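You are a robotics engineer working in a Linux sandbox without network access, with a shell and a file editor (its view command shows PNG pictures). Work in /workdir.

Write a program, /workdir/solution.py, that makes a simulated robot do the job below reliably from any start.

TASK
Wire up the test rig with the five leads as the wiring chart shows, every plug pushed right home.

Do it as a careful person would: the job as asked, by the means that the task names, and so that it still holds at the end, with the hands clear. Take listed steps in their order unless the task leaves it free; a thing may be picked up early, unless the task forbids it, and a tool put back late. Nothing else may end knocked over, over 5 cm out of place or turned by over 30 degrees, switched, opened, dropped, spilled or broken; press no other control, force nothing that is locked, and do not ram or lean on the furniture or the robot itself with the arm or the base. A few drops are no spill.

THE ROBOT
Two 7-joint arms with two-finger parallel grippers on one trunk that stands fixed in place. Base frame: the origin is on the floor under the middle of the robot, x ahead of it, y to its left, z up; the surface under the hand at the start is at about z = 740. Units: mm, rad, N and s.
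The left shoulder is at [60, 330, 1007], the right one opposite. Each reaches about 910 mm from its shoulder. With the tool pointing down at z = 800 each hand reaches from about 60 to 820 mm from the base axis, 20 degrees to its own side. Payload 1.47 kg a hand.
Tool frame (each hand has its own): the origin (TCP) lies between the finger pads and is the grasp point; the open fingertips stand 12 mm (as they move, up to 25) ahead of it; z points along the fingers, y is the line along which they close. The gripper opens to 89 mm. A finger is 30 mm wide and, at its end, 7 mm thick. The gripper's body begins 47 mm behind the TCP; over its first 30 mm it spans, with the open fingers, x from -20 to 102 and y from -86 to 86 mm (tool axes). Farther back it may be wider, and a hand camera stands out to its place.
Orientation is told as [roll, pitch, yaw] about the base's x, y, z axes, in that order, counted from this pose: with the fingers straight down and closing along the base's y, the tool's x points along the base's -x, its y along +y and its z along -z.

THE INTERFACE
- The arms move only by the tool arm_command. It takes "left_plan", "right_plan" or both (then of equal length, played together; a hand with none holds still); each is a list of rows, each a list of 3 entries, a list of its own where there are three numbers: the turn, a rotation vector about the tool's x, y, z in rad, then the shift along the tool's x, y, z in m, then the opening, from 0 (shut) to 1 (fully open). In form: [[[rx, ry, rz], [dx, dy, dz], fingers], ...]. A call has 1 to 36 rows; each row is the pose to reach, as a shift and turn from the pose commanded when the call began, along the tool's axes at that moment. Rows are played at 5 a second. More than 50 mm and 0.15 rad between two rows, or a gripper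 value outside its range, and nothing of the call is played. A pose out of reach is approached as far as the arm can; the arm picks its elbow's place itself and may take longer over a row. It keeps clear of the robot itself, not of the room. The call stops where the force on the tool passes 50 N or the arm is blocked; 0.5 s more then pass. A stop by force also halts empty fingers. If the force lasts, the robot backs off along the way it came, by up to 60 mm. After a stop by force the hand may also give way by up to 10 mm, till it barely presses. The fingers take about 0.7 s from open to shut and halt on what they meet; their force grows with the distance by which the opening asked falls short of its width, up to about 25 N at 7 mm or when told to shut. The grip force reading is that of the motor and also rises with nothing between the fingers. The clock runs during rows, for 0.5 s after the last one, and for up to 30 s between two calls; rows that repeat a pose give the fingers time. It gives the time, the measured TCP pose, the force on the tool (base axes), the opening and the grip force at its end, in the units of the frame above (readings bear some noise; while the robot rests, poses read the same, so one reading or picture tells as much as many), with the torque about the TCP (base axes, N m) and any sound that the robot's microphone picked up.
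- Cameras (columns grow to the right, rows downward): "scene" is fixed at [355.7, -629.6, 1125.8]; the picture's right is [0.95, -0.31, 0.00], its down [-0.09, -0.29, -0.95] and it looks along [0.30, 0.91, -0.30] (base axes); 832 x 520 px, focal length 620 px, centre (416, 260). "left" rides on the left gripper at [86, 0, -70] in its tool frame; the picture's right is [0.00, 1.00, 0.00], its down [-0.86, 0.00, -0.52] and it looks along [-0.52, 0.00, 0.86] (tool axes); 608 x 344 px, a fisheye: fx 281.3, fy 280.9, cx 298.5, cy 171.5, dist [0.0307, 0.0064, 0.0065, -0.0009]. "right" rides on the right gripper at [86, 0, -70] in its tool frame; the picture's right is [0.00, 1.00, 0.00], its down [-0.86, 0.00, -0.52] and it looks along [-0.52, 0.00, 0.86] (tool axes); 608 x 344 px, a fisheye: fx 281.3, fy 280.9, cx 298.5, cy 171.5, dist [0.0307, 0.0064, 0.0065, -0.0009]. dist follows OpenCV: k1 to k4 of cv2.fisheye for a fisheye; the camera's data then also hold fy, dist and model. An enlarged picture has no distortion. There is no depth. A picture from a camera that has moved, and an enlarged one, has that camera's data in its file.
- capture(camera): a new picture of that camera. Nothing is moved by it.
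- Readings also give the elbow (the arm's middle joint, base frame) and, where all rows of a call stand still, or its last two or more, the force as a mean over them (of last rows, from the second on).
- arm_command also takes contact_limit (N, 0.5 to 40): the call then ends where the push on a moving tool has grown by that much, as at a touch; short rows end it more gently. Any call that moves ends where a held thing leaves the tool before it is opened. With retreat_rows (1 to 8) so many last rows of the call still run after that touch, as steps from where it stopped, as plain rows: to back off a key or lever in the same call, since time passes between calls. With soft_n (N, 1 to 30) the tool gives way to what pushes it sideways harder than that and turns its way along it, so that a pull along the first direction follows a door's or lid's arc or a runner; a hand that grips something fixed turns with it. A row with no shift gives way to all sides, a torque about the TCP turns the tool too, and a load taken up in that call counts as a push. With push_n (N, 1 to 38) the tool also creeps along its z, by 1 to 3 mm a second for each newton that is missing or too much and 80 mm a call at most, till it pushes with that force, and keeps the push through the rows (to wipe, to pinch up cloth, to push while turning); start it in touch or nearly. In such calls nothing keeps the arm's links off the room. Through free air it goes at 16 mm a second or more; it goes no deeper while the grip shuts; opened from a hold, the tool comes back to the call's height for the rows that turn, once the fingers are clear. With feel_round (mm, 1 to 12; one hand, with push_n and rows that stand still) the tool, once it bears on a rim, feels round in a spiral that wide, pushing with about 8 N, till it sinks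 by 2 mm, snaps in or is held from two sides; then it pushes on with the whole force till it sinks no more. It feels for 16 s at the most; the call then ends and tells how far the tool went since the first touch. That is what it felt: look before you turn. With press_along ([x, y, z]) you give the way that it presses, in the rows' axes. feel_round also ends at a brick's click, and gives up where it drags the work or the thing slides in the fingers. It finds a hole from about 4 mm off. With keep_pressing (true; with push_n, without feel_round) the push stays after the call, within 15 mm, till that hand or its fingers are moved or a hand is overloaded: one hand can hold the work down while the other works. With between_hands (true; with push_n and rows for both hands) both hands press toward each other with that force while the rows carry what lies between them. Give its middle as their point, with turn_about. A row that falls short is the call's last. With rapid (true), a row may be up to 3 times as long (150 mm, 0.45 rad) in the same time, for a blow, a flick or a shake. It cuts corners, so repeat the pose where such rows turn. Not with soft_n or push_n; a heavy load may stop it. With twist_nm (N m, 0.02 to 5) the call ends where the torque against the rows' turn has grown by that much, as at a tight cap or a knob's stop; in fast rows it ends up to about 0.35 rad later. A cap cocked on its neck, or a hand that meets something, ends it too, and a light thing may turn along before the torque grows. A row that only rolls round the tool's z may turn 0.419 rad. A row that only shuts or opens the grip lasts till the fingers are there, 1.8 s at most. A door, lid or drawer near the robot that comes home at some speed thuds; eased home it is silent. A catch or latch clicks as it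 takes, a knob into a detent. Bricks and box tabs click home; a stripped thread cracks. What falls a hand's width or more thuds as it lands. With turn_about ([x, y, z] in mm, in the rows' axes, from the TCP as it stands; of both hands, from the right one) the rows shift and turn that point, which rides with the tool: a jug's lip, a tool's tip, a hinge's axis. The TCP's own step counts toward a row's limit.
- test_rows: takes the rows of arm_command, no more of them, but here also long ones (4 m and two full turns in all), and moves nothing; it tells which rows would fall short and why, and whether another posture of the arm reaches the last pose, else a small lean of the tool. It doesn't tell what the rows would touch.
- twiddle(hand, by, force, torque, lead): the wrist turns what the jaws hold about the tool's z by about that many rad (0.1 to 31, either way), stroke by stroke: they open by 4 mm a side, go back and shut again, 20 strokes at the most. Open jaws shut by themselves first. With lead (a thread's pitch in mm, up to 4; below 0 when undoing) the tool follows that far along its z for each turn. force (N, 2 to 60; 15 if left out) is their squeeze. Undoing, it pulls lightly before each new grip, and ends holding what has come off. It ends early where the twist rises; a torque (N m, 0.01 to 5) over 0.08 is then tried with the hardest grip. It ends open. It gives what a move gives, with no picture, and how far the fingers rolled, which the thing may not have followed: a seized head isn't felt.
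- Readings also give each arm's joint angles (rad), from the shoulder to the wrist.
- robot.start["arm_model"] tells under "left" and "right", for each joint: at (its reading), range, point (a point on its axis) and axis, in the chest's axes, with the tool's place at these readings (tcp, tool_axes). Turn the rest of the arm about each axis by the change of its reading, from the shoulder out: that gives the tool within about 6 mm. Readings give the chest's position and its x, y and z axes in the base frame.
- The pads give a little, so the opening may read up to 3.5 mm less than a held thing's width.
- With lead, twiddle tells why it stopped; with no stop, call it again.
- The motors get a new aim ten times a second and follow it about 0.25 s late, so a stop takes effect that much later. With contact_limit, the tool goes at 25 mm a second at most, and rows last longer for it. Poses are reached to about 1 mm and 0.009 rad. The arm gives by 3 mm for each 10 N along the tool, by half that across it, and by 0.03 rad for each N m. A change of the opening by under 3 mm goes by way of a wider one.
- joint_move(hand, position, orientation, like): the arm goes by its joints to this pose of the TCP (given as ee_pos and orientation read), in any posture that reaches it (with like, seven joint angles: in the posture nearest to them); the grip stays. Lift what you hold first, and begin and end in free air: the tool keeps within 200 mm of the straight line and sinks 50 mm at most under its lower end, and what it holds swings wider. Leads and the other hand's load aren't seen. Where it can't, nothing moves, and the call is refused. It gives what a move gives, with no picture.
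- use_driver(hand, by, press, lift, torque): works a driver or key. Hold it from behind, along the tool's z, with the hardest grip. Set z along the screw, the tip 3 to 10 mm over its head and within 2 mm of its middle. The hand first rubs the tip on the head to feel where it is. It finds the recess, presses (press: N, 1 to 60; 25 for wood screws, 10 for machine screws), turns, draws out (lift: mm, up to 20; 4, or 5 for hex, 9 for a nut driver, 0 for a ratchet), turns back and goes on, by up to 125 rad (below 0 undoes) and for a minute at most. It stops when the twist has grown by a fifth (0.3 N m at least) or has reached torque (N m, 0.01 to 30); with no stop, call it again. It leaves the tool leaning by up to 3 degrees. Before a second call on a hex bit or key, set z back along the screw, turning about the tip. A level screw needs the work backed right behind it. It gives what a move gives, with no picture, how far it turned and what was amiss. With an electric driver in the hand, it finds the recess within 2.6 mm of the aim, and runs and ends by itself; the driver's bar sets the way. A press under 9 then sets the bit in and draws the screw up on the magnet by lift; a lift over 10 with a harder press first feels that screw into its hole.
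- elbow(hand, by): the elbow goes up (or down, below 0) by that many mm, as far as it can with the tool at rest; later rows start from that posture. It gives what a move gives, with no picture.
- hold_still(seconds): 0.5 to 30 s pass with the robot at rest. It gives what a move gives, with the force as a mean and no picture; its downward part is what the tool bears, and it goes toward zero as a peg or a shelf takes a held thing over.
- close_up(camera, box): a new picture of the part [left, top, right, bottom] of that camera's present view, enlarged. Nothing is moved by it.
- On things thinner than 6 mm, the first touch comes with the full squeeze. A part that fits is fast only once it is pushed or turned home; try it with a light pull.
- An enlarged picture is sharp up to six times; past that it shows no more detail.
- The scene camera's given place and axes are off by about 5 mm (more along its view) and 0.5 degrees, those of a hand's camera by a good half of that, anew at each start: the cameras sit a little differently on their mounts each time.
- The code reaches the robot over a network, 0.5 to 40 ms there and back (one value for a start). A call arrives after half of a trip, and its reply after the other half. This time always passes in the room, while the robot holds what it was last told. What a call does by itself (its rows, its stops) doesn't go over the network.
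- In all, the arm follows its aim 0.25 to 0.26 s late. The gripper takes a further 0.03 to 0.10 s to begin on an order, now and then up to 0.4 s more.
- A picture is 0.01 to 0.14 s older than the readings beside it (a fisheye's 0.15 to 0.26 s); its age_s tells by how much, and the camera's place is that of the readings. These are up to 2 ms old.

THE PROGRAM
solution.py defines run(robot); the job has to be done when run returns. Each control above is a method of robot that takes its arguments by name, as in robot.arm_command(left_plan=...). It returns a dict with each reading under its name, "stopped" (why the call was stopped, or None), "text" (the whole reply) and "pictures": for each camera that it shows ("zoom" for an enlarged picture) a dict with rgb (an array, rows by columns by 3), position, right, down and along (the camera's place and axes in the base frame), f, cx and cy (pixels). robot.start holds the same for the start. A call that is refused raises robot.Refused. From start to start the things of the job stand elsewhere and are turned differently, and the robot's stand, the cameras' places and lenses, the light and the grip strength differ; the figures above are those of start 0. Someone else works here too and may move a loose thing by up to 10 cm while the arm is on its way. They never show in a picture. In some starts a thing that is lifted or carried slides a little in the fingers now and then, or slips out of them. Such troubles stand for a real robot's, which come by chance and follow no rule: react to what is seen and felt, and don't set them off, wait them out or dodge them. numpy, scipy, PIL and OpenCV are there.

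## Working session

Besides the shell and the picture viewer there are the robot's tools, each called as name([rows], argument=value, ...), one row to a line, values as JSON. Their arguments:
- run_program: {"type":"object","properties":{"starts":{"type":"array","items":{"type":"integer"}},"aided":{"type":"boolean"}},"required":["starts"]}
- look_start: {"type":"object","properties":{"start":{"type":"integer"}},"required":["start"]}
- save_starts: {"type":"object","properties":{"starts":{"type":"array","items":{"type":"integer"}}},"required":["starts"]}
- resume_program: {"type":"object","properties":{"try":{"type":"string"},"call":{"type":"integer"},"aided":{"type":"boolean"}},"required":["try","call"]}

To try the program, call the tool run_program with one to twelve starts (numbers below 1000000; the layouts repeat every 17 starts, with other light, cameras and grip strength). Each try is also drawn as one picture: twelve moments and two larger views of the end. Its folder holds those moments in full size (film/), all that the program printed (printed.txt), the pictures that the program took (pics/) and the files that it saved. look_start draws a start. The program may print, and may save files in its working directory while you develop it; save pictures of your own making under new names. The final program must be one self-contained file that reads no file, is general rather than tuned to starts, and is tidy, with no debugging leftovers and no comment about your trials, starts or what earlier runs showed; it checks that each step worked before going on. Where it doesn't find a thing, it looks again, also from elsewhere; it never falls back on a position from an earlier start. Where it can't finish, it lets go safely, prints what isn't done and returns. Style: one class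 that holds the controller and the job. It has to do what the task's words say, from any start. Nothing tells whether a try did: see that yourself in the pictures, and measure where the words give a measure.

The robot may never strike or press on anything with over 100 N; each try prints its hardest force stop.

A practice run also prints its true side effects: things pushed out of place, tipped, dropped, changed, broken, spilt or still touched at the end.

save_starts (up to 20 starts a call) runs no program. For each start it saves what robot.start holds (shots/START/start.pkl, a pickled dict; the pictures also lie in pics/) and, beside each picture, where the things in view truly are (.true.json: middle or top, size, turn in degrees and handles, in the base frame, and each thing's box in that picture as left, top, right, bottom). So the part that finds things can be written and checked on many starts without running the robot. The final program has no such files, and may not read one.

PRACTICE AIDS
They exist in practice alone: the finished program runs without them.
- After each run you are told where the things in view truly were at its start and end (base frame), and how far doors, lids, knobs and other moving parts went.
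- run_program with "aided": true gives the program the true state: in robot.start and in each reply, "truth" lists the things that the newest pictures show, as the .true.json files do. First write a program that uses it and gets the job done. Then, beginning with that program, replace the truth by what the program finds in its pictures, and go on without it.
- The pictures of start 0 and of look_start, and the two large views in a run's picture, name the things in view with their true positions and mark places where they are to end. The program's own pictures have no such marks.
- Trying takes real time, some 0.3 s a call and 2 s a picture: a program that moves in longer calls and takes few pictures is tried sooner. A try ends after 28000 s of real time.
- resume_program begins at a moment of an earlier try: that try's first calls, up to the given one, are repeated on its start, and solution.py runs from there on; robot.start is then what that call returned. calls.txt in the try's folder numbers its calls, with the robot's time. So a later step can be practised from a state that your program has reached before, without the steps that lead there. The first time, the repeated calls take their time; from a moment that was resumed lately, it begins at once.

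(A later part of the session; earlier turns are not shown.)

```bash
cd /workdir; ls; ls src runs; wc -l src/*.py; cat mk.sh; cat src/a_head.py
```

```text
ba0.py
ba1.py
base.py
dev.py
iktest.py
lg.py
mk.sh
mont.py
off.py
pics
runs
shots
solution.py
src
start0
t1.py
t2.py
t3.py
t4.py
t5.py
t6.py
t7.py
t8.py
tmp
runs:
002_start1
003_start0
004_start0
005_start0
006_start0
007_start0
008_start0
008_start5
009_start1
009_start11
009_start2
009_start3
009_start6
009_start7
009_start8
009_start9
012_start0
013_start2
014_start1

src:
a_head.py
b_arm.py
c_rig.py
d_plug.py
dbg.py
e_survey.py
f_hand.py
g_plan.py
t_collect.py
t_e1.py
t_e2.py
t_run.py
  139 src/a_head.py
  216 src/b_arm.py
  159 src/c_rig.py
   77 src/d_plug.py
   27 src/dbg.py
  226 src/e_survey.py
  150 src/f_hand.py
  244 src/g_plan.py
   42 src/t_collect.py
   37 src/t_e1.py
   31 src/t_e2.py
    4 src/t_run.py
 1352 total
#!/bin/bash
cd /workdir; cat src/[a-s]_*.py src/dbg.py src/$1.py > solution.py; python -c "import ast;ast.parse(open('solution.py').read())"
"""Wire up the test rig: five leads, ten plugs, each pushed home as the chart shows."""
import itertools

import cv2
import numpy as np
from scipy.ndimage import gaussian_filter1d
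from scipy.optimize import least_squares
from scipy.spatial.distance import cdist
from scipy.spatial.transform import Rotation

# Lengths are mm and angles rad. The rig's frame has its origin on the bench under the 12 V
# socket, x into the sockets and y to the left.
BENCH_Z = 740.0
SOCKET_HEIGHT = 34.0
SOCKETS = {  # name: (y in the rig's frame, kind)
    "12 V": (0, "power"), "24 V": (-42, "power"),
    "FUSE IN": (-104, "power"), "FUSE OUT": (-146, "power"),
    "POWER": (-208, "power"), "MOTOR": (-250, "motor"), "DATA": (-292, "signal"),
    "MOTOR IN": (-354, "motor"),
    "SPEED": (-416, "signal"), "AUX 1": (-458, "signal"), "AUX 2": (-500, "signal"),
    "RADIO OUT": (-562, "signal"),
}
CHART = [("12 V", "FUSE IN"), ("FUSE OUT", "POWER"), ("MOTOR", "MOTOR IN"),
         ("DATA", "SPEED"), ("AUX 2", "RADIO OUT")]
USED = [name for pair in CHART for name in pair]
RIM = {"power": (19.7, 16.1), "motor": (22.1, 12.5), "signal": (20.1, 12.5)}  # width, height
# Length, width and height of a plug's body and nose. A plug's frame has its origin where the two
# meet, and x along the nose.
PLUG = {"power": ((26.0, 17.0, 13.0), (13.0, 11.7, 8.1)),
        "motor": ((26.0, 20.0, 12.0), (9.0, 14.0, 4.5)),
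        "signal": ((26.0, 16.0, 12.0), (9.0, 12.0, 4.5))}
ROUNDING = 1.2
MAP_X, MAP_Y = (-360, 10), (-720, 100)  # the part of the bench that is mapped
SURVEY_Y = (-60, -275, -490)
SPAN = 165.0  # the widest spread of a lead's plugs at which the one on the bench stays put
COVER = 22.0  # a plug nearer than this to a wired loop is hard to take
CARRY = 70.0  # the height at which plugs are carried
WALL_Y = 92.0  # the wall beside the bench, in the rig's frame

HANDS = ("left", "right")
TOOL_DOWN = np.diag([-1.0, 1.0, -1.0])
CAMERA_MOUNT = np.array([86.0, 0.0, -70.0])
MAX_OPENING = 89.0
FINGER_REACH = 25.0  # of the nearly shut fingertips beyond the TCP
GRIP_BACK = 19.5  # from the front of a plug's body to the middle of the fingers
GRIP_LEAN = -0.04
TIP_GAP = 2.0  # between the fingertips and the bench
HUB = {"left": (450.0, 230.0, 1030.0), "right": (450.0, -150.0, 1030.0)}
PARK = {"left": (400.0, 300.0, 1080.0), "right": (400.0, -400.0, 1080.0)}
# Postures at the hub. The last joint has a gap in its range just where the hand faces the
# rig, so there are postures on either side of it.
POSTURES = {
    "left": [(1.3, 0.5, -1.5, 2.2, 0.6, 1.2, 2.9), (1.5, 1.1, -1.9, 2.2, 1.0, 1.6, 2.5),
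             (0.25, -0.2, 0.0, 2.0, 0.0, 1.3, -2.9)],
    "right": [(0.4, -0.2, 0.0, 2.0, 0.0, 1.3, -2.7), (-1.0, 0.4, 1.5, 2.1, -0.4, 1.2, -2.4),
              (1.6, 0.8, -1.7, 2.1, 0.8, 1.4, 2.8)],
}
UP = np.array([0.0, 0.0, 1.0])


class Trouble(Exception):
    """A step did not work out."""


def turned(vector):
    """The rotation matrix of a rotation vector."""
    return cv2.Rodrigues(np.asarray(vector, float))[0]


def turn_of(matrix):
    """The rotation vector of a rotation matrix."""
    return Rotation.from_matrix(matrix).as_rotvec()


def axes_of(yaw, pitch=0.0, roll=0.0):
    """Axes turned by roll, pitch and yaw about x, y and z, in that order."""
    return turned((0, 0, yaw)) @ turned((0, pitch, 0)) @ turned((roll, 0, 0))


def tool_axes(yaw, pitch=0.0, roll=0.0):
    return axes_of(yaw, pitch, roll) @ TOOL_DOWN


def wrapped(angle):
    return (angle + np.pi) % (2 * np.pi) - np.pi


def heading(yaw):
    return np.stack([np.cos(yaw), np.sin(yaw)], axis=-1)


def nose_tip(plug):
    return plug["at"] + 24 * heading(plug["yaw"])


def seat(name):
    """Where the middle of a plug's body is when it is home in this socket."""
    return np.array([-13.0, SOCKETS[name][0]])


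def evenly(course):
    """A course as points one millimetre apart."""
    lengths = np.r_[0, np.cumsum(np.linalg.norm(np.diff(course, axis=0), axis=1))]
    return np.transpose([np.interp(np.arange(lengths[-1]), lengths, part) for part in course.T])


def from_loop(pair, places):
    """The distance of places from the loop of a lead wired to this pair; negative inside it."""
    left, right = (SOCKETS[name][0] for name in pair)
    radius = (left - right) / 2
    back = 160 - np.pi / 2 * radius
    places = np.asarray(places)
    return np.hypot(np.minimum(places[..., 0] + back, 0), places[..., 1] - (left + right) / 2) - radius


def project(view, points):
    """Pixels of base-frame points in an enlarged (undistorted) picture."""
    local = (np.asarray(points, float) - view["position"]) @ view["axes"].T
    return view["centre"] + view["f"] * local[..., :2] / np.maximum(local[..., 2:], 1e-3)


def sample(image, pixels):
    """Bilinear samples of an image at a 2-D array of pixels."""
    pixels = np.asarray(pixels, np.float32)
    return cv2.remap(image, pixels[..., 0], pixels[..., 1], cv2.INTER_LINEAR,
                     borderMode=cv2.BORDER_REPLICATE)


def inside(view, pixels, margin=0):
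    size = np.array(view["rgb"].shape[1::-1]) - 1
    return ((pixels >= margin) & (pixels <= size - margin)).all(axis=-1)


def remounted(view, error):
    """The view with a shift (mm) and turn (rad) of the camera on its mount applied."""
    return dict(view, position=view["position"] + error[:3] @ view["axes"],
                axes=turned(error[3:]) @ view["axes"])
```

```bash
cd /workdir; cat src/b_arm.py src/c_rig.py
```

```text
class Wiring:
    """The controller and the job."""

    def __init__(self, robot):
        self.robot = robot
        self.state = robot.start
        self.model = {hand: self.read_model(robot.start, hand) for hand in HANDS}
        self.aim = {hand: self.pose(hand) for hand in HANDS}
        self.opening = {hand: MAX_OPENING for hand in HANDS}
        self.mount = {hand: np.zeros(6) for hand in HANDS}
        self.rig = {}  # hand: x, y, z and yaw of the rig as that hand's camera sees it
        self.wall = 480.0  # a cautious value until the rig is found
        self.grip = None  # the held plug's pose in the tool's frame
        self.pictures = {}  # survey pictures that are up to date
        self.wired = set()  # sockets with a plug in them
        self.misses = []  # places where taking a plug failed
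        self.detours = 0  # moves since the last plug went home

    # ---------------------------------------------------------------- arm model

    @staticmethod
    def read_model(start, hand):
        model = {key: np.array(value, float) for key, value in start["arm_model"][hand].items()}
        origin, axes = np.array(start["chest position"]), np.array(start["chest axes"])
        return {"at": model["at"], "range": model["range"],
                "point": origin + model["point"] @ axes, "tcp": origin + model["tcp"] @ axes,
                "axis": model["axis"] @ axes / np.linalg.norm(model["axis"], axis=1)[:, None],
                "tool": (model["tool_axes"] @ axes).T}

    def forward(self, hand, joints):
        """TCP, tool axes, joint points and joint axes at these joint angles."""
        model = self.model[hand]
        turn, shift = np.eye(3), np.zeros(3)
        points, axes = np.zeros((7, 3)), np.zeros((7, 3))
        for i in range(7):
            point, axis = model["point"][i], model["axis"][i]
            points[i], axes[i] = turn @ point + shift, turn @ axis
            step = turned(axis * (joints[i] - model["at"][i]))
            shift = shift + turn @ (point - step @ point)
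            turn = turn @ step
        return turn @ model["tcp"] + shift, turn @ model["tool"], points, axes

    def ik_step(self, hand, joints, position, axes):
        """One least-motion step toward a pose, the way the robot's own controller takes it."""
        low, high = self.model[hand]["range"].T
        tcp, tool, points, joint_axes = self.forward(hand, joints)
        jacobian = np.vstack([np.cross(joint_axes, tcp - points).T / 1000, joint_axes.T])
        error = np.r_[(position - tcp) / 1000, turn_of(axes @ tool.T)]
        free, fixed = np.ones(7), np.zeros(7)
        for _ in range(2):
            part = jacobian * free
            step = fixed + part.T @ np.linalg.solve(part @ part.T + 2e-6 * np.eye(6),
                                                    error - jacobian @ fixed)
            over = (joints + step < low) | (joints + step > high)
            if not over.any():
                break
            fixed = np.where(over, np.clip(joints + step, low, high) - joints, 0)
            free = np.where(over, 0.0, 1.0)
        step *= min(1.0, 0.3 / max(np.abs(step).max(), 1e-9))
        return np.clip(joints + step, low, high)

    def wall_gap(self, hand, joints):
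        """The least distance of elbow, wrist and gripper from the wall."""
        tcp, tool, points, _ = self.forward(hand, joints)
        return min(self.wall - points[3, 1] - 135, self.wall - points[4, 1] - 80,
                   self.hand_gap(tcp, tool))

    def hand_gap(self, tcp, tool):
        """The distance of the half-shut gripper and its camera from the wall."""
        outline = np.array([(x, side * y, z) for side in (-1, 1) for x, y, z in
                            ((15, 70, -70), (-15, 70, -70), (35, 52, -120), (-35, 52, -120),
                             (104, 18, -65), (-64, 20, -110), (0, 50, -250))])
        return self.wall - (tcp + outline @ tool.T)[:, 1].max()

    def rehearse(self, hand, joints, poses):
        """The arm's strain along straight moves through the poses (None if it would fall
        short or come near the wall) and its joint angles at the end."""
        joints = np.array(joints, float)
        strain = 0.0
        for position, axes in poses:
            start, start_axes, _, _ = self.forward(hand, joints)
            turn = turn_of(axes @ start_axes.T)
            count = int(1 + max(np.linalg.norm(position - start) / 20, np.linalg.norm(turn) / 0.08))
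            for part in np.r_[np.arange(1, count + 1) / count, 1, 1]:
                joints = self.ik_step(hand, joints, start + part * (position - start),
                                      turned(part * turn) @ start_axes)
                gap = self.wall_gap(hand, joints)
                elbow = self.forward(hand, joints)[2][3]
                if gap < 4 or elbow[2] < 960:
                    return None, joints
                strain = max(strain, 1 - gap / 30, (1090 - elbow[2]) / 100,
                             (abs(joints[6]) - 2.9) / 0.2, (1.0 - joints[3]) / 0.3)
            tcp, tool, _, _ = self.forward(hand, joints)
            if np.linalg.norm(tcp - position) > 1 or np.linalg.norm(turn_of(axes @ tool.T)) > 0.01:
                return None, joints
        return strain, joints

    def hub_postures(self, hand):
        for seed in POSTURES[hand]:
            joints = np.array(seed)
            for _ in range(25):
                joints = self.ik_step(hand, joints, np.array(HUB[hand]), TOOL_DOWN)
            yield joints

    def best_posture(self, hand, poses):
        """(strain, posture at the hub) from which the poses are best reached, or None."""
        found = [(self.rehearse(hand, joints, poses)[0], joints) for joints in self.hub_postures(hand)]
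        return min((item for item in found if item[0] is not None), key=lambda item: item[0],
                   default=None)

    # ---------------------------------------------------------------- motion

    def pose(self, hand):
        roll, pitch, yaw = self.state[hand + "_orientation"]
        return np.array(self.state[hand + "_ee_pos"], float), tool_axes(yaw, pitch, roll)

    def joints(self, hand):
        return np.array(self.state[hand + "_joint angles"], float)

    def force(self, hand):
        return np.array(self.state[hand + "_force"], float)

    def move(self, hand, position=None, axes=None, opening=None, pace=35.0, rest=1, **options):
        """A straight move, `pace` mm a row, then `rest` still rows. True unless it was stopped."""
        start, start_axes = self.aim[hand]
        position = start if position is None else np.asarray(position, float)
        axes = start_axes if axes is None else axes
        if opening is not None:
            self.opening[hand] = opening
        shift, turn = start_axes.T @ (position - start), turn_of(start_axes.T @ axes)
        count = int(max(np.ceil(np.linalg.norm(shift) / pace), np.ceil(np.linalg.norm(turn) / 0.12), 1))
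        if count + rest > 36:
            middle = (start + position) / 2, start_axes @ turned(turn / 2)
            return (self.move(hand, *middle, pace=pace, rest=0, **options)
                    and self.move(hand, position, axes, pace=pace, rest=rest, **options))
        parts = np.r_[np.arange(1, count + 1) / count, np.ones(rest)]
        rows = [[(part * turn).tolist(), (part * shift / 1000).tolist(),
                 self.opening[hand] / MAX_OPENING] for part in parts]
        self.state = self.robot.arm_command(**{hand + "_plan": rows}, **options)
        stopped = bool(self.state["stopped"])
        self.aim[hand] = self.pose(hand) if stopped else (position, axes)
        return not stopped

    def travel(self, hand, position, axes=None, **options):
        """A move through free air that has to arrive."""
        if not self.move(hand, position, axes, **options):
            raise Trouble(f"the {hand} arm was stopped: {self.state['stopped']}")
        if np.linalg.norm(self.pose(hand)[0] - self.aim[hand][0]) > 6:
            self.aim[hand] = self.pose(hand)
            raise Trouble(f"the {hand} arm fell short")

    def rise(self, hand, height):
        position = self.aim[hand][0]
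        if position[2] < height - 1:
            self.travel(hand, np.r_[position[:2], height], rest=0)

    def take_posture(self, hand, joints):
        """Change the arm's posture at the hub, far from the wall and the rig."""
        self.rise(hand, 900)
        hub = np.array(HUB[hand])
        if self.rehearse(hand, self.joints(hand), [(hub, self.aim[hand][1])])[0] is not None:
            self.travel(hand, hub)
        self.state = self.robot.joint_move(hand=hand, position=hub.tolist(), orientation=[0.0, 0.0, 0.0],
                                           like=joints.tolist())
        self.aim[hand] = self.pose(hand) if self.state["stopped"] else (hub, TOOL_DOWN)
        if self.state["stopped"]:
            raise Trouble(f"the {hand} arm was stopped: {self.state['stopped']}")

    def make_room(self, hand):
        """Lift this hand clear of the bench and park the other one."""
        other = HANDS[hand == "left"]
        if np.linalg.norm(self.aim[other][0] - PARK[other]) > 20:
            self.park(other)
        self.rise(hand, 870)

    def within_easy_reach(self, hand, poses):
        strain = self.rehearse(hand, self.joints(hand), poses)[0]
        return strain is not None and strain < 0.4

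    def prepare(self, hand, poses):
        """Bring the arm into a posture from which it can pass through the poses."""
        self.make_room(hand)
        if self.within_easy_reach(hand, poses):
            return
        strain = self.rehearse(hand, self.joints(hand), poses)[0]
        best = self.best_posture(hand, poses)
        if best is None and strain is None:
            raise Trouble(f"the {hand} arm cannot get there")
        if strain is None or (best is not None and best[0] < strain - 0.2):
            self.take_posture(hand, best[1])

    def park(self, hand):
        self.rise(hand, 900)
        goal = [(np.array(PARK[hand]), TOOL_DOWN)]
        if self.rehearse(hand, self.joints(hand), goal)[0] is None:
            self.take_posture(hand, self.best_posture(hand, goal)[1])
        self.travel(hand, *goal[0], rest=0)

    # ---------------------------------------------------------------- cameras

    def look(self, hand, box):
        """An enlarged picture of the hand's camera, taken at rest, with its mount error applied."""
        picture = self.robot.close_up(camera=hand, box=[int(edge) for edge in box])["pictures"]["zoom"]
        tcp, tool = self.pose(hand)
        raw = {"rgb": picture["rgb"].astype(np.float32), "f": picture["f"],
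               "centre": np.array([picture["cx"], picture["cy"]]),
               "position": tcp + tool @ CAMERA_MOUNT,
               "axes": np.array([picture["right"], picture["down"], picture["along"]]),
               "tcp": tcp, "tool": tool, "opening": self.state[hand + "_opening"]}
        return dict(remounted(raw, self.mount[hand]), raw=raw)

    def look_from(self, hand, position, axes, box, opening=None):
        self.prepare(hand, [(position, axes)])
        self.travel(hand, position, axes, opening=opening, rest=6)
        return self.look(hand, box)

    # ---------------------------------------------------------------- finding the rig

    @staticmethod
    def from_rig(rig, points):
        return np.asarray(points, float) @ axes_of(rig[3]).T + rig[:3]

    @staticmethod
    def to_rig(rig, points):
        return (np.asarray(points, float) - rig[:3]) @ axes_of(rig[3])

    def spot_rig(self, view):
        """The rig's rough pose, from its red, green and purple modules; None if not in view."""
        red, green, blue = np.moveaxis(cv2.GaussianBlur(view["rgb"], (0, 0), 1.0) + 3, -1, 0)
        modules = [((red > 1.7 * green) & (red > 1.7 * blue), -170, -80),
                   ((green > 1.2 * red) & (green > 1.12 * blue), -524, -392),
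                   ((blue > 1.3 * green) & (red > 1.08 * green), -586, -538)]

        def scores(poses):
            total = []
            for mask, low, high in modules:
                across = np.linspace(low + 4, high - 4, 5)
                on = [(x, y, z) for y in across for x, z in ((0, 10), (0, 20), (3, 56), (60, 56))]
                off = ([(-12, y, 0) for y in across] + [(85, y, 56) for y in across]
                       + [(x, y, 56) for x in (10, 30, 50) for y in (low - 8, high + 8)])
                local = np.array(on + off, float)
                cos, sin = np.cos(poses[:, 2:]), np.sin(poses[:, 2:])
                points = np.stack([poses[:, :1] + cos * local[:, 0] - sin * local[:, 1],
                                   poses[:, 1:2] + sin * local[:, 0] + cos * local[:, 1],
                                   BENCH_Z + local[:, 2] + 0 * cos], axis=-1)
                pixels = project(view, points)
                hits = sample(mask.astype(np.float32), pixels) * inside(view, pixels)
                total.append(hits[:, :len(on)].mean(axis=1) - hits[:, len(on):].mean(axis=1))
            return np.mean(total, axis=0)

        best, span = np.array([630.0, 420.0, 0.0]), np.array([200.0, 180.0, 0.3])
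        for counts in ((41, 37, 13), (15, 15, 15)):
            grid = [np.linspace(-1, 1, count) for count in counts]
            poses = best + span * np.array(list(itertools.product(*grid)))
            values = scores(poses)
            best, span = poses[values > values.max() - 0.02].mean(axis=0), np.array([14, 14, 0.06])
        return np.array([best[0], best[1], BENCH_Z, best[2]]) if values.max() > 0.45 else None

    def rim_image(self, view, rig, name, half, step):
        """The rig's face round a socket, seen square on, bright where it has the rim's colour."""
        y, kind = SOCKETS[name]
        across, up = np.meshgrid(np.arange(-half[0], half[0] + step / 2, step),
                                 np.arange(-half[1], half[1] + step / 2, step))
        local = np.stack([0 * up, y + across, SOCKET_HEIGHT + up], axis=-1)
        patch = sample(view["rgb"], project(view, self.from_rig(rig, local)))
        red, green, blue = np.moveaxis(patch, -1, 0)
        return {"power": green - blue / 2, "motor": red - blue, "signal": patch.min(axis=-1)}[kind]

    def find_sockets(self, view, rig, reach, names=SOCKETS):
        """{name: pixel of its middle} of the sockets found within `reach` of their expected places."""
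        step, matches = 0.25, {}
        for name in names:
            y, kind = SOCKETS[name]
            if inside(view, project(view, self.from_rig(rig, (0, y, SOCKET_HEIGHT))), 10):
                width, height = (2 * round(size / step / 2) + 1 for size in RIM[kind])
                ring = np.pad(np.pad(np.zeros((height - 22, width - 22)), 11, constant_values=1), 6)
                half = [reach + step * (size // 2) for size in ring.shape[::-1]]
                matches[name] = cv2.matchTemplate(self.rim_image(view, rig, name, half, step),
                                                  ring.astype(np.float32), cv2.TM_CCOEFF_NORMED)
        if not matches:
            return {}
        near = np.ones((25, 25), np.uint8)
        together = sum(np.maximum(cv2.dilate(match, near), 0) ** 4 for match in matches.values())
        row, column = np.argwhere(together >= together.max() - 1e-6).mean(axis=0)
        found = {}
        for name, match in matches.items():
            rows, columns = np.indices(match.shape)
            match = np.where(np.hypot(rows - row, columns - column) < 30, match, 0)
            if match.max() > 0.72:
                up, across = np.array(np.unravel_index(match.argmax(), match.shape)) * step - reach
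                shifted = np.r_[self.from_rig(rig, (0, across, up)), rig[3]]
                middle = self.rim_middle(view, shifted, name)
                if middle is not None:
                    found[name] = project(view, middle)
        return found

    def rim_middle(self, view, rig, name):
        """A socket's middle, from the four outer edges of its rim; None unless all are there."""
        y, kind = SOCKETS[name]
        size, step = np.array(RIM[kind]), 0.05
        half = np.round(size / 2 + 3)
        corners = [(0, y + a * (size[0] / 2 + 1), SOCKET_HEIGHT + b * (size[1] / 2 + 1))
                   for a in (-1, 1) for b in (-1, 1)]
        if not inside(view, project(view, self.from_rig(rig, corners))).all():
            return None
        image = self.rim_image(view, rig, name, half, step)
        middle = []
        for axis in (0, 1):
            places = np.arange(image.shape[1 - axis]) * step - half[axis]
            band = np.abs(np.arange(image.shape[axis]) * step - half[1 - axis]) < 0.3 * size[1 - axis]
            slope = gaussian_filter1d(np.compress(band, image, axis).mean(axis=axis), 3, order=1)
            edges = []
            for side in (-1, 1):
                rise = np.where(np.abs(places - side * size[axis] / 2) < 1.5, -side * slope, 0)
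                weight = np.maximum(rise - 0.4 * rise.max(), 0)
                if rise.max() <= 0:
                    return None
                edges.append(weight @ places / weight.sum())
            if abs(edges[1] - edges[0] - size[axis]) > 0.1 * size[axis]:
                return None
            middle.append(np.mean(edges))
        return self.from_rig(rig, (0, y + middle[0], SOCKET_HEIGHT + middle[1]))

    def adjust(self, hand, sightings, rough):
        """Fit the camera's mount error and the rig's pose to the sightings; the rms miss in mm."""
        def misses(values):
            parts = [values[:3] / 3, values[3:6] / 0.01, (values[6:] - rough) / (20, 20, 0.5, 0.05)]
            for raw, found in sightings:
                view = remounted(raw, values[:6])
                points = self.from_rig(values[6:], [(0, SOCKETS[name][0], SOCKET_HEIGHT) for name in found])
                scale = np.linalg.norm(points - view["position"], axis=1)[:, None] / view["f"]
                parts.append(((project(view, points) - list(found.values())) * scale / 0.15).ravel())
            return np.concatenate(parts)

        fit = least_squares(misses, np.r_[self.mount[hand], self.rig[hand]], loss="soft_l1", f_scale=2.0,
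                            x_scale=[1, 1, 1, 0.005, 0.005, 0.005, 1, 1, 1, 0.005])
        self.mount[hand], self.rig[hand] = fit.x[:6], fit.x[6:]
        return 0.15 * np.sqrt(np.mean(fit.fun[10:] ** 2))

    def calibrate(self, hand, rough):
        """Look at the sockets from several sides to learn where the rig and the camera truly are."""
        middle = {"left": -250, "right": -510}[hand]
        stances = [(0, 210, 0.0, -0.3), (-70, 150, -0.35, -0.05), (70, 150, 0.35, -0.05),
                   (0, 125, 0.0, -0.5), (130 if hand == "left" else 40, 190, 0.0, -0.2),
                   (-30, 170, 0.2, -0.35), (30, 170, -0.2, -0.15)]
        self.rig[hand], sightings = rough, []
        for aside, distance, yaw, pitch in stances:
            rig = self.rig[hand]
            yaw *= -1 if hand == "left" else 1
            axes = tool_axes(rig[3] + yaw, pitch)
            target = self.from_rig(rig, (0, middle + aside, SOCKET_HEIGHT))
            position = target - axes @ (CAMERA_MOUNT + distance * np.array([-0.48, 0, 0.877]))
            position[2] = max(position[2], BENCH_Z + 120)
            try:
                view = self.look_from(hand, position, axes, (168, 40, 428, 300), MAX_OPENING)
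            except Trouble:
                continue
            found = self.find_sockets(view, rig, 10 if sightings else 20)
            if len(found) >= 2:
                sightings.append((view["raw"], found))
                miss = self.adjust(hand, sightings, rough)
                if len(sightings) >= 5 and miss < 0.4:
                    return True
        return len(sightings) >= 3 and miss < 0.5

    def find_rig(self):
        for position, pitch in (((430, 180, 1100), -0.25), ((500, 120, 1120), -0.3), ((380, 240, 1080), -0.2)):
            view = self.look_from("left", np.array(position, float), tool_axes(0, pitch),
                                  (60, 0, 540, 344), MAX_OPENING)
            rough = self.spot_rig(view)
            if rough is not None and self.calibrate("left", rough):
                self.wall = self.from_rig(self.rig["left"], (0, WALL_Y, 0))[1]
                return
        raise Trouble("the test rig was not found")
```

```bash
cd /workdir; cat src/d_plug.py src/e_survey.py
```

```text
    # ---------------------------------------------------------------- seeing plugs

    @staticmethod
    def outline(view, kind, origin, axes):
        """Points of a plug's silhouette (in its own frame, one rounding radius inside its
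        surface) and their outward directions in the picture."""
        (length, width, height), (nose, nose_width, nose_height) = PLUG[kind]
        boxes = [(-length, 0, width, height, ROUNDING), (-2, nose, nose_width, nose_height, ROUNDING / 2),
                 (-length - 14, -length, 8.6, 8.6, 0)]
        hulls = []
        for back, front, wide, high, radius in boxes:
            corners = np.array(list(itertools.product(
                (back + radius, front - radius), (radius - wide / 2, wide / 2 - radius),
                (radius - high / 2, high / 2 - radius))))
            pixels = project(view, origin + corners @ axes.T).astype(np.float32)
            order = cv2.convexHull(pixels, returnPoints=False).ravel()
            hulls.append((corners[order], pixels[order], radius))
        scale = view["f"] / np.linalg.norm(origin - view["position"])
        found = []
        for index, (corners, pixels, radius) in enumerate(hulls[:2]):
            for a, b in zip(range(len(corners)), np.roll(range(len(corners)), -1)):
                run = pixels[b] - pixels[a]
                count = int(np.linalg.norm(run) / scale / 0.8)
                for part in (np.arange(count) + 0.5) / max(count, 1):
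                    normal = np.array([run[1], -run[0]]) / np.linalg.norm(run)
                    pixel = pixels[a] + part * run + normal * radius * scale
                    if all(cv2.pointPolygonTest(hull, pixel.tolist(), True) < -(edge + 0.4) * scale
                           for other, (_, hull, edge) in enumerate(hulls) if other != index):
                        found.append([*(corners[a] + part * (corners[b] - corners[a])), *normal, radius])
        found = np.array(found)
        return found[:, :3], found[:, 3:5], found[:, 5]

    @staticmethod
    def on_outline(view, outline, origin, axes):
        """The pixels of an outline at one pose or a stack of poses, and pixels per mm there."""
        points, normals, radii = outline
        points = origin[..., None, :] + points @ np.swapaxes(axes, -1, -2)
        scale = view["f"] / ((points - view["position"]) @ view["axes"][2])
        return project(view, points) + normals * (radii * scale)[..., None], scale

    def fit_plug(self, view, kind, origin, axes, freedom, usable=None):
        """Fit a plug's pose to the edges in a picture. `freedom` holds the expected errors along
        and about the plug's axes. Gives the pose and the share of the outline that was found."""
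        def posed(values):
            return origin + axes @ (values[:3] * freedom[:3]), axes @ turned(values[3:] * freedom[3:])

        values = np.zeros(6)
        pixel = np.linalg.norm(origin - view["position"]) / view["f"]  # in mm
        for reach in (2.0, 1.2, 0.8, 0.6):
            outline = self.outline(view, kind, *posed(values))
            if usable is not None:
                outline = tuple(part[usable(outline[0])] for part in outline)
            normals = outline[1]
            pixels, scale = self.on_outline(view, outline, *posed(values))
            steps = np.linspace(-1, 1, 41) * (reach + 2 * pixel)
            colours = sample(view["rgb"], pixels[:, None] + normals[:, None] * (scale[:, None] * steps)[..., None])
            blur = max(0.12, 0.5 * pixel) / (steps[1] - steps[0])
            slopes = gaussian_filter1d(np.sqrt(colours), blur, axis=1, order=1, mode="nearest")
            strength = np.linalg.norm(slopes, axis=-1) * blur
            peak = (strength * np.exp(-0.7 * (steps / steps[-1]) ** 2)).argmax(axis=1)
            crest = np.where(np.abs(np.arange(41) - peak[:, None]) <= 1.5 * blur + 1, strength, 0) ** 3 + 1e-12
            edges = pixels + normals * (scale * (crest @ steps) / crest.sum(axis=1))[:, None]
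            weight = np.minimum(strength[np.arange(len(peak)), peak] / 0.35, 1)
            noise = 0.1 + 0.4 * pixel

            def misses(values):
                return ((self.on_outline(view, outline, *posed(values))[0] - edges) * normals).sum(axis=1) / scale

            for _ in range(4):
                miss = misses(values)
                slope = np.transpose([misses(values + step) - miss for step in np.eye(6) * 0.01]) / 0.01
                trust = weight / (1 + (miss / (noise * reach / 0.6)) ** 2) ** 2 / noise ** 2 / 4
                values = values - np.linalg.solve((slope.T * trust) @ slope + np.eye(6),
                                                  (slope.T * trust) @ miss + values)
        self.dbg = (edges, pixels, weight, misses(values), noise)
        return *posed(values), np.mean(weight * (np.abs(misses(values)) < 2 * noise))

    @staticmethod
    def bench_grid(height):
        """The points of the bench map, one a millimetre, in the rig's frame."""
        x, y = np.meshgrid(np.arange(MAP_X[0], MAP_X[1]), np.arange(MAP_Y[0], MAP_Y[1]), indexing="ij")
        return np.stack([x, y, np.full(x.shape, height)], axis=-1).astype(float)

    @staticmethod
    def on_map(image, points):
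        """Samples of a bench map at a 2-D array of places (x, y)."""
        return sample(image, np.asarray(points)[..., 1::-1] - (MAP_Y[0], MAP_X[0]))

    def colour_maps(self, view, rig, height):
        """Maps from 0 to 1 of what looks like a plug or a cable of each kind at that height."""
        grid = self.bench_grid(height)
        pixels = project(view, self.from_rig(rig, grid))
        seen = inside(view, pixels, 1)
        image = sample(view["rgb"], pixels)
        mat = seen & (grid[..., 0] > -240) & (grid[..., 0] < -10) & (grid[..., 1] > -590) & (grid[..., 1] < 50)
        image *= 100 / np.median(image[mat], axis=0)
        grey = np.where(seen & (grid[..., 0] < -6), image.mean(axis=-1), 100)
        around = cv2.medianBlur(np.clip(grey, 0, 255).astype(np.uint8), 51) + np.float32(5)
        red, green, blue = np.moveaxis(image / around[..., None], -1, 0)
        least, most = np.minimum(red, blue), np.maximum(red, blue)
        maps = {"warm": np.maximum((red - blue - 0.15) / 0.2 * np.clip((green - blue) / 0.08, 0, 1),
                                   (np.minimum(red, green) - 1.01) / 0.08),
                "white": (least - 0.99) / 0.08,
                "power": (red - green - 2 * np.maximum(green - blue - 0.06, 0) - 0.1) / 0.25,
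                "motor": (0.72 - most) / 0.15,
                "signal": (blue - red - 0.1) / 0.25, "seen": 1}
        return {name: (np.clip(values, 0, 1) * seen).astype(np.float32) for name, values in maps.items()}

    def find_plugs(self, view, rig, y):
        """The plugs that lie on the bench in the part of it that the survey picture at y covers."""
        maps = self.colour_maps(view, rig, 8)
        grid = self.bench_grid(0)[::2, ::2, :2]
        wanted = ((grid[..., 0] > -275) & (grid[..., 0] < -18)
                  & (np.abs(np.clip(grid[..., 1], SURVEY_Y[-1], SURVEY_Y[0]) - y) < 125))
        yaws = np.linspace(-np.pi, np.pi, 40, endpoint=False)
        ahead = heading(yaws)
        guesses = []
        for kind, ((length, width, height), (nose, _, _)) in PLUG.items():
            body = cv2.GaussianBlur(maps["white" if kind == "signal" else "warm"], (0, 0), 1.5)
            cable = cv2.GaussianBlur(cv2.dilate(maps[kind], np.ones((3, 3))), (0, 0), 1.0)
            thick = cv2.GaussianBlur(body, (0, 0), 4)[::2, ::2] > 0.55
            places = grid[thick & wanted]
            if not len(places):
                continue

            def mean(image, *spots):
                return np.mean([self.on_map(image, places[:, None] + x * ahead + y * ahead[:, ::-1] * (-1, 1))
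                                for x, y in spots], axis=0)

            side, back = width / 2 - 3, -length / 2
            filled = mean(body, *itertools.product((-9, 0, 9), (-side, side)), (nose / 2 - back, 0))
            free = 1 - mean(body, *itertools.product((-6, 6), (-side - 10, side + 10)), (nose + 6 - back, 0),
                            (back - 9, side + 2), (back - 9, -side - 2))
            scores = filled * free * mean(cable, (back - 7, 0), (back - 12, 0), (back - 19, 0))
            while scores.max() > 0.35:
                index, turn = np.unravel_index(scores.argmax(), scores.shape)
                origin = np.r_[places[index] + ahead[turn] * length / 2, height / 2]
                guesses.append((scores.max(), kind, places[index], origin, yaws[turn]))
                scores[np.linalg.norm(places - places[index], axis=1) < 12] = 0
        plugs = []
        for score, kind, place, origin, yaw in sorted(guesses, key=lambda guess: -guess[0]):
            if all(np.linalg.norm(place - plug["at"]) > 16 or plug["quality"] < score + 0.8 for plug in plugs):
                origin, axes, share = self.search_plug(view, kind, self.from_rig(rig, origin), rig[3] + yaw)
                if share > 0.6 and share + score > 1.2:
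                    plugs.append(self.plug_record(rig, kind, origin, axes, share + score))
        return plugs

    def search_plug(self, view, kind, origin, yaw):
        """Fit a plug that lies within a few millimetres of this place."""
        blurred = cv2.GaussianBlur(np.sqrt(view["rgb"]), (0, 0),
                                   0.5 * view["f"] / np.linalg.norm(origin - view["position"]))
        half = np.array([PLUG[kind][0][0] / 2, 0, 0])
        middle = origin - axes_of(yaw) @ half
        shifts = np.array([(x, y, 0) for x in range(-4, 5) for y in range(-4, 5)])
        best = (-1, None, None)
        for axes in map(axes_of, yaw + np.linspace(-0.24, 0.24, 9)):
            outline = self.outline(view, kind, middle + axes @ half, axes)
            origins = middle + axes @ half + shifts
            pixels, scale = self.on_outline(view, outline, origins, axes)
            step = outline[1] * scale[..., None]
            contrast = np.linalg.norm(sample(blurred, pixels + step) - sample(blurred, pixels - step), axis=-1)
            scores = np.sqrt(contrast).mean(axis=1)
            if scores.max() > best[0]:
                best = (scores.max(), origins[scores.argmax()], axes)
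        return self.fit_plug(view, kind, *best[1:], np.array([3, 3, 0.4, 0.03, 0.03, 0.1]))

    def plug_record(self, rig, kind, origin, axes, quality):
        """A plug as the planner sees it: the middle of its body and its yaw, in the rig's frame."""
        middle = self.to_rig(rig, origin - axes[:, 0] * PLUG[kind][0][0] / 2)
        return {"kind": kind, "at": middle[:2], "z": middle[2], "quality": quality,
                "yaw": wrapped(np.arctan2(axes[1, 0], axes[0, 0]) - rig[3])}

    def trace_cable(self, cable, plug, others):
        """Follow a plug's cable over its colour map: {index of another plug: (score, path to it)}."""
        def boot(plug):
            return plug["at"] - 22 * heading(plug["yaw"])

        turns = np.linspace(-0.16, 0.16, 9)
        paths, headings = boot(plug)[None, None], np.array([plug["yaw"] + np.pi])
        bends, scores, ends = np.zeros(1), np.zeros(1), {}
        for step in range(1, 58):
            bends = np.clip(0.7 * bends[:, None] + turns, -0.35, 0.35)
            headings = headings[:, None] + bends
            places = paths[:, -1, None] + 5 * heading(headings)
            scores = scores[:, None] + self.on_map(cable, places) - 12 * turns ** 2
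            order = np.argsort(-scores, axis=None)
            cells = np.c_[places.reshape(-1, 2) / 2.5, headings.ravel() / 0.15].round() @ (1e6, 1e3, 1)
            keep = order[np.sort(np.unique(cells[order], return_index=True)[1])[:400]]
            paths = np.concatenate([paths[keep // len(turns)], places.reshape(-1, 1, 2)[keep]], axis=1)
            bends, headings, scores = bends.ravel()[keep], headings.ravel()[keep], scores.ravel()[keep]
            for index, other in others.items() if step >= 40 else ():
                values = (scores - np.linalg.norm(paths[:, -1] - boot(other), axis=1)
                          - 8 * np.abs(wrapped(headings - other["yaw"]))) / step
                if values.max() > ends.get(index, (-np.inf,))[0]:
                    ends[index] = (values.max(), paths[values.argmax()])
        return ends

    # ---------------------------------------------------------------- surveying the bench

    def survey(self):
        """Take the survey pictures that are missing or out of date."""
        rig = self.rig["left"]
        here = self.to_rig(rig, self.aim["left"][0])[1]
        for y in sorted(set(SURVEY_Y) - set(self.pictures), reverse=bool(here > SURVEY_Y[1])):
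            self.make_room("left")
            position = self.from_rig(rig, (-146, y, 282))
            options = [tool_axes(rig[3] + yaw, 0.1) for yaw in (0, -0.15, 0.15, -0.3, 0.3)]
            axes = next((axes for axes in options if self.within_easy_reach("left", [(position, axes)])),
                        options[0])
            view = self.look_from("left", position, axes, (158, 0, 438, 280), MAX_OPENING)
            self.pictures[y] = {"view": view, "maps": self.colour_maps(view, rig, 3),
                                "plugs": self.find_plugs(view, rig, y)}

    def loose_plugs(self):
        plugs = []
        for plug in sorted((plug for picture in self.pictures.values() for plug in picture["plugs"]),
                           key=lambda plug: -plug["quality"]):
            room = sum(kind == plug["kind"] for name, (_, kind) in SOCKETS.items()
                       if name in USED and name not in self.wired)
            if (sum(other["kind"] == plug["kind"] for other in plugs) < room
                    and all(np.linalg.norm(plug["at"] - other["at"]) > (15 if plug["quality"] > 1.5 else 24)
                            for other in plugs)):
                plugs.append(plug)
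        return plugs

    def mosaic(self):
        """The colour maps of the survey pictures, joined."""
        layers = [picture["maps"] for picture in self.pictures.values()]
        best = np.argmax([picture["maps"]["seen"] * (1000 - np.abs(np.arange(*MAP_Y) - y))
                          for y, picture in self.pictures.items()], axis=0)
        return {kind: np.choose(best, [layer[kind] for layer in layers]) for kind in PLUG}

    def find_leads(self):
        """The leads that are not fully wired, each with its left and right end (None if unseen),
        its course over the bench and the leads that lie on it."""
        plugs, maps = dict(enumerate(self.loose_plugs())), self.mosaic()
        cables = []
        for index, plug in plugs.items():
            others = {i: other for i, other in plugs.items() if i != index and other["kind"] == plug["kind"]
                      and np.linalg.norm(other["at"] - plug["at"]) < 280}
            if others:
                cable = cv2.GaussianBlur(maps[plug["kind"]], (0, 0), 1.0)
                ridge = (cable - 0.6 * cv2.GaussianBlur(cable, (0, 0), 5.0)) / 0.75
                cables += [(score, index, other, path)
                           for other, (score, path) in self.trace_cable(ridge, plug, others).items()]
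        leads = []
        unwired = [SOCKETS[pair[0]][1] for pair in CHART if not self.wired & set(pair)]
        for score, first, second, path in sorted(cables, key=lambda cable: -cable[0]):
            if score > -0.5 and first in plugs and second in plugs and plugs[first]["kind"] in unwired:
                ends = [plugs.pop(first), plugs.pop(second)]
                unwired.remove(ends[0]["kind"])
                course = np.vstack([nose_tip(ends[0]), path, nose_tip(ends[1])])
                facing, across = heading(ends[0]["yaw"]) + heading(ends[1]["yaw"]), ends[0]["at"] - ends[1]["at"]
                if (facing[0] + 0.3) * across[1] < facing[1] * across[0]:
                    ends.reverse()
                leads.append({"kind": ends[0]["kind"], "ends": ends, "course": course, "pairs": None})
        for pair in CHART:
            if len(self.wired & set(pair)) == 1:
                side = int(pair[1] in self.wired)
                ends = [None, None]
                ends[side] = {"kind": SOCKETS[pair[side]][1], "at": seat(pair[side]), "yaw": 0.0, "wired": True}
                near = [(np.linalg.norm(plug["at"] - ends[side]["at"]), index) for index, plug in plugs.items()
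                        if plug["kind"] == ends[side]["kind"]]
                if near and min(near)[0] < 310:
                    ends[1 - side] = plugs.pop(min(near)[1])
                leads.append({"kind": ends[side]["kind"], "ends": ends, "course": None, "pairs": [pair]})
        for plug in plugs.values():
            if plug["kind"] in unwired:
                unwired.remove(plug["kind"])
                leads.append({"kind": plug["kind"], "ends": [plug, None], "course": None, "pairs": None})
        for kind in PLUG:
            pairs = [pair for pair in CHART if SOCKETS[pair[0]][1] == kind and not self.wired & set(pair)]
            loose = sorted((lead for lead in leads if lead["kind"] == kind and not lead["pairs"]),
                           key=lambda lead: -lead["ends"][0]["at"][1])
            for index, lead in enumerate(loose):
                lead["pairs"] = pairs[index:index + 1] if len(loose) == len(pairs) else pairs
        for lead in leads:
            lead["under"] = []
        for first, second in itertools.combinations([lead for lead in leads if lead["course"] is not None], 2):
            upper = self.upper_lead(first, second, maps)
            if upper is not None:
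                (second if upper is first else first)["under"].append(upper)
        return leads

    def upper_lead(self, first, second, maps):
        """The one of two leads that lies on top at their crossing nearest to a plug, or None."""
        courses = [evenly(lead["course"]) for lead in (first, second)]
        offsets = courses[0][:, None] - courses[1]
        nearest = np.linalg.norm(offsets, axis=-1).argmin(axis=1)
        offset, along = offsets[np.arange(len(nearest)), nearest], np.gradient(courses[1], axis=0)[nearest]
        side = offset[:, 0] * along[:, 1] > offset[:, 1] * along[:, 0]
        crossings = np.flatnonzero((side[1:] != side[:-1]) & (np.linalg.norm(offset[1:], axis=1) < 2.5))
        verdicts = []
        for crossing in crossings:
            unbroken, from_tip = [], []
            for lead, course, index in zip((first, second), courses, (crossing, nearest[crossing])):
                from_tip.append(min(index, len(course) - index))
                colour = cv2.dilate(maps[lead["kind"]], np.ones((3, 3)))
                shown = self.on_map(colour, course[None, max(index - 6, 0):index + 7]).min()
                unbroken.append(0.5 if from_tip[-1] < 42 else shown - 0.001 * from_tip[-1])
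            verdicts.append((min(from_tip), unbroken[0] > unbroken[1]))
        return None if not verdicts else first if min(verdicts)[1] else second
```

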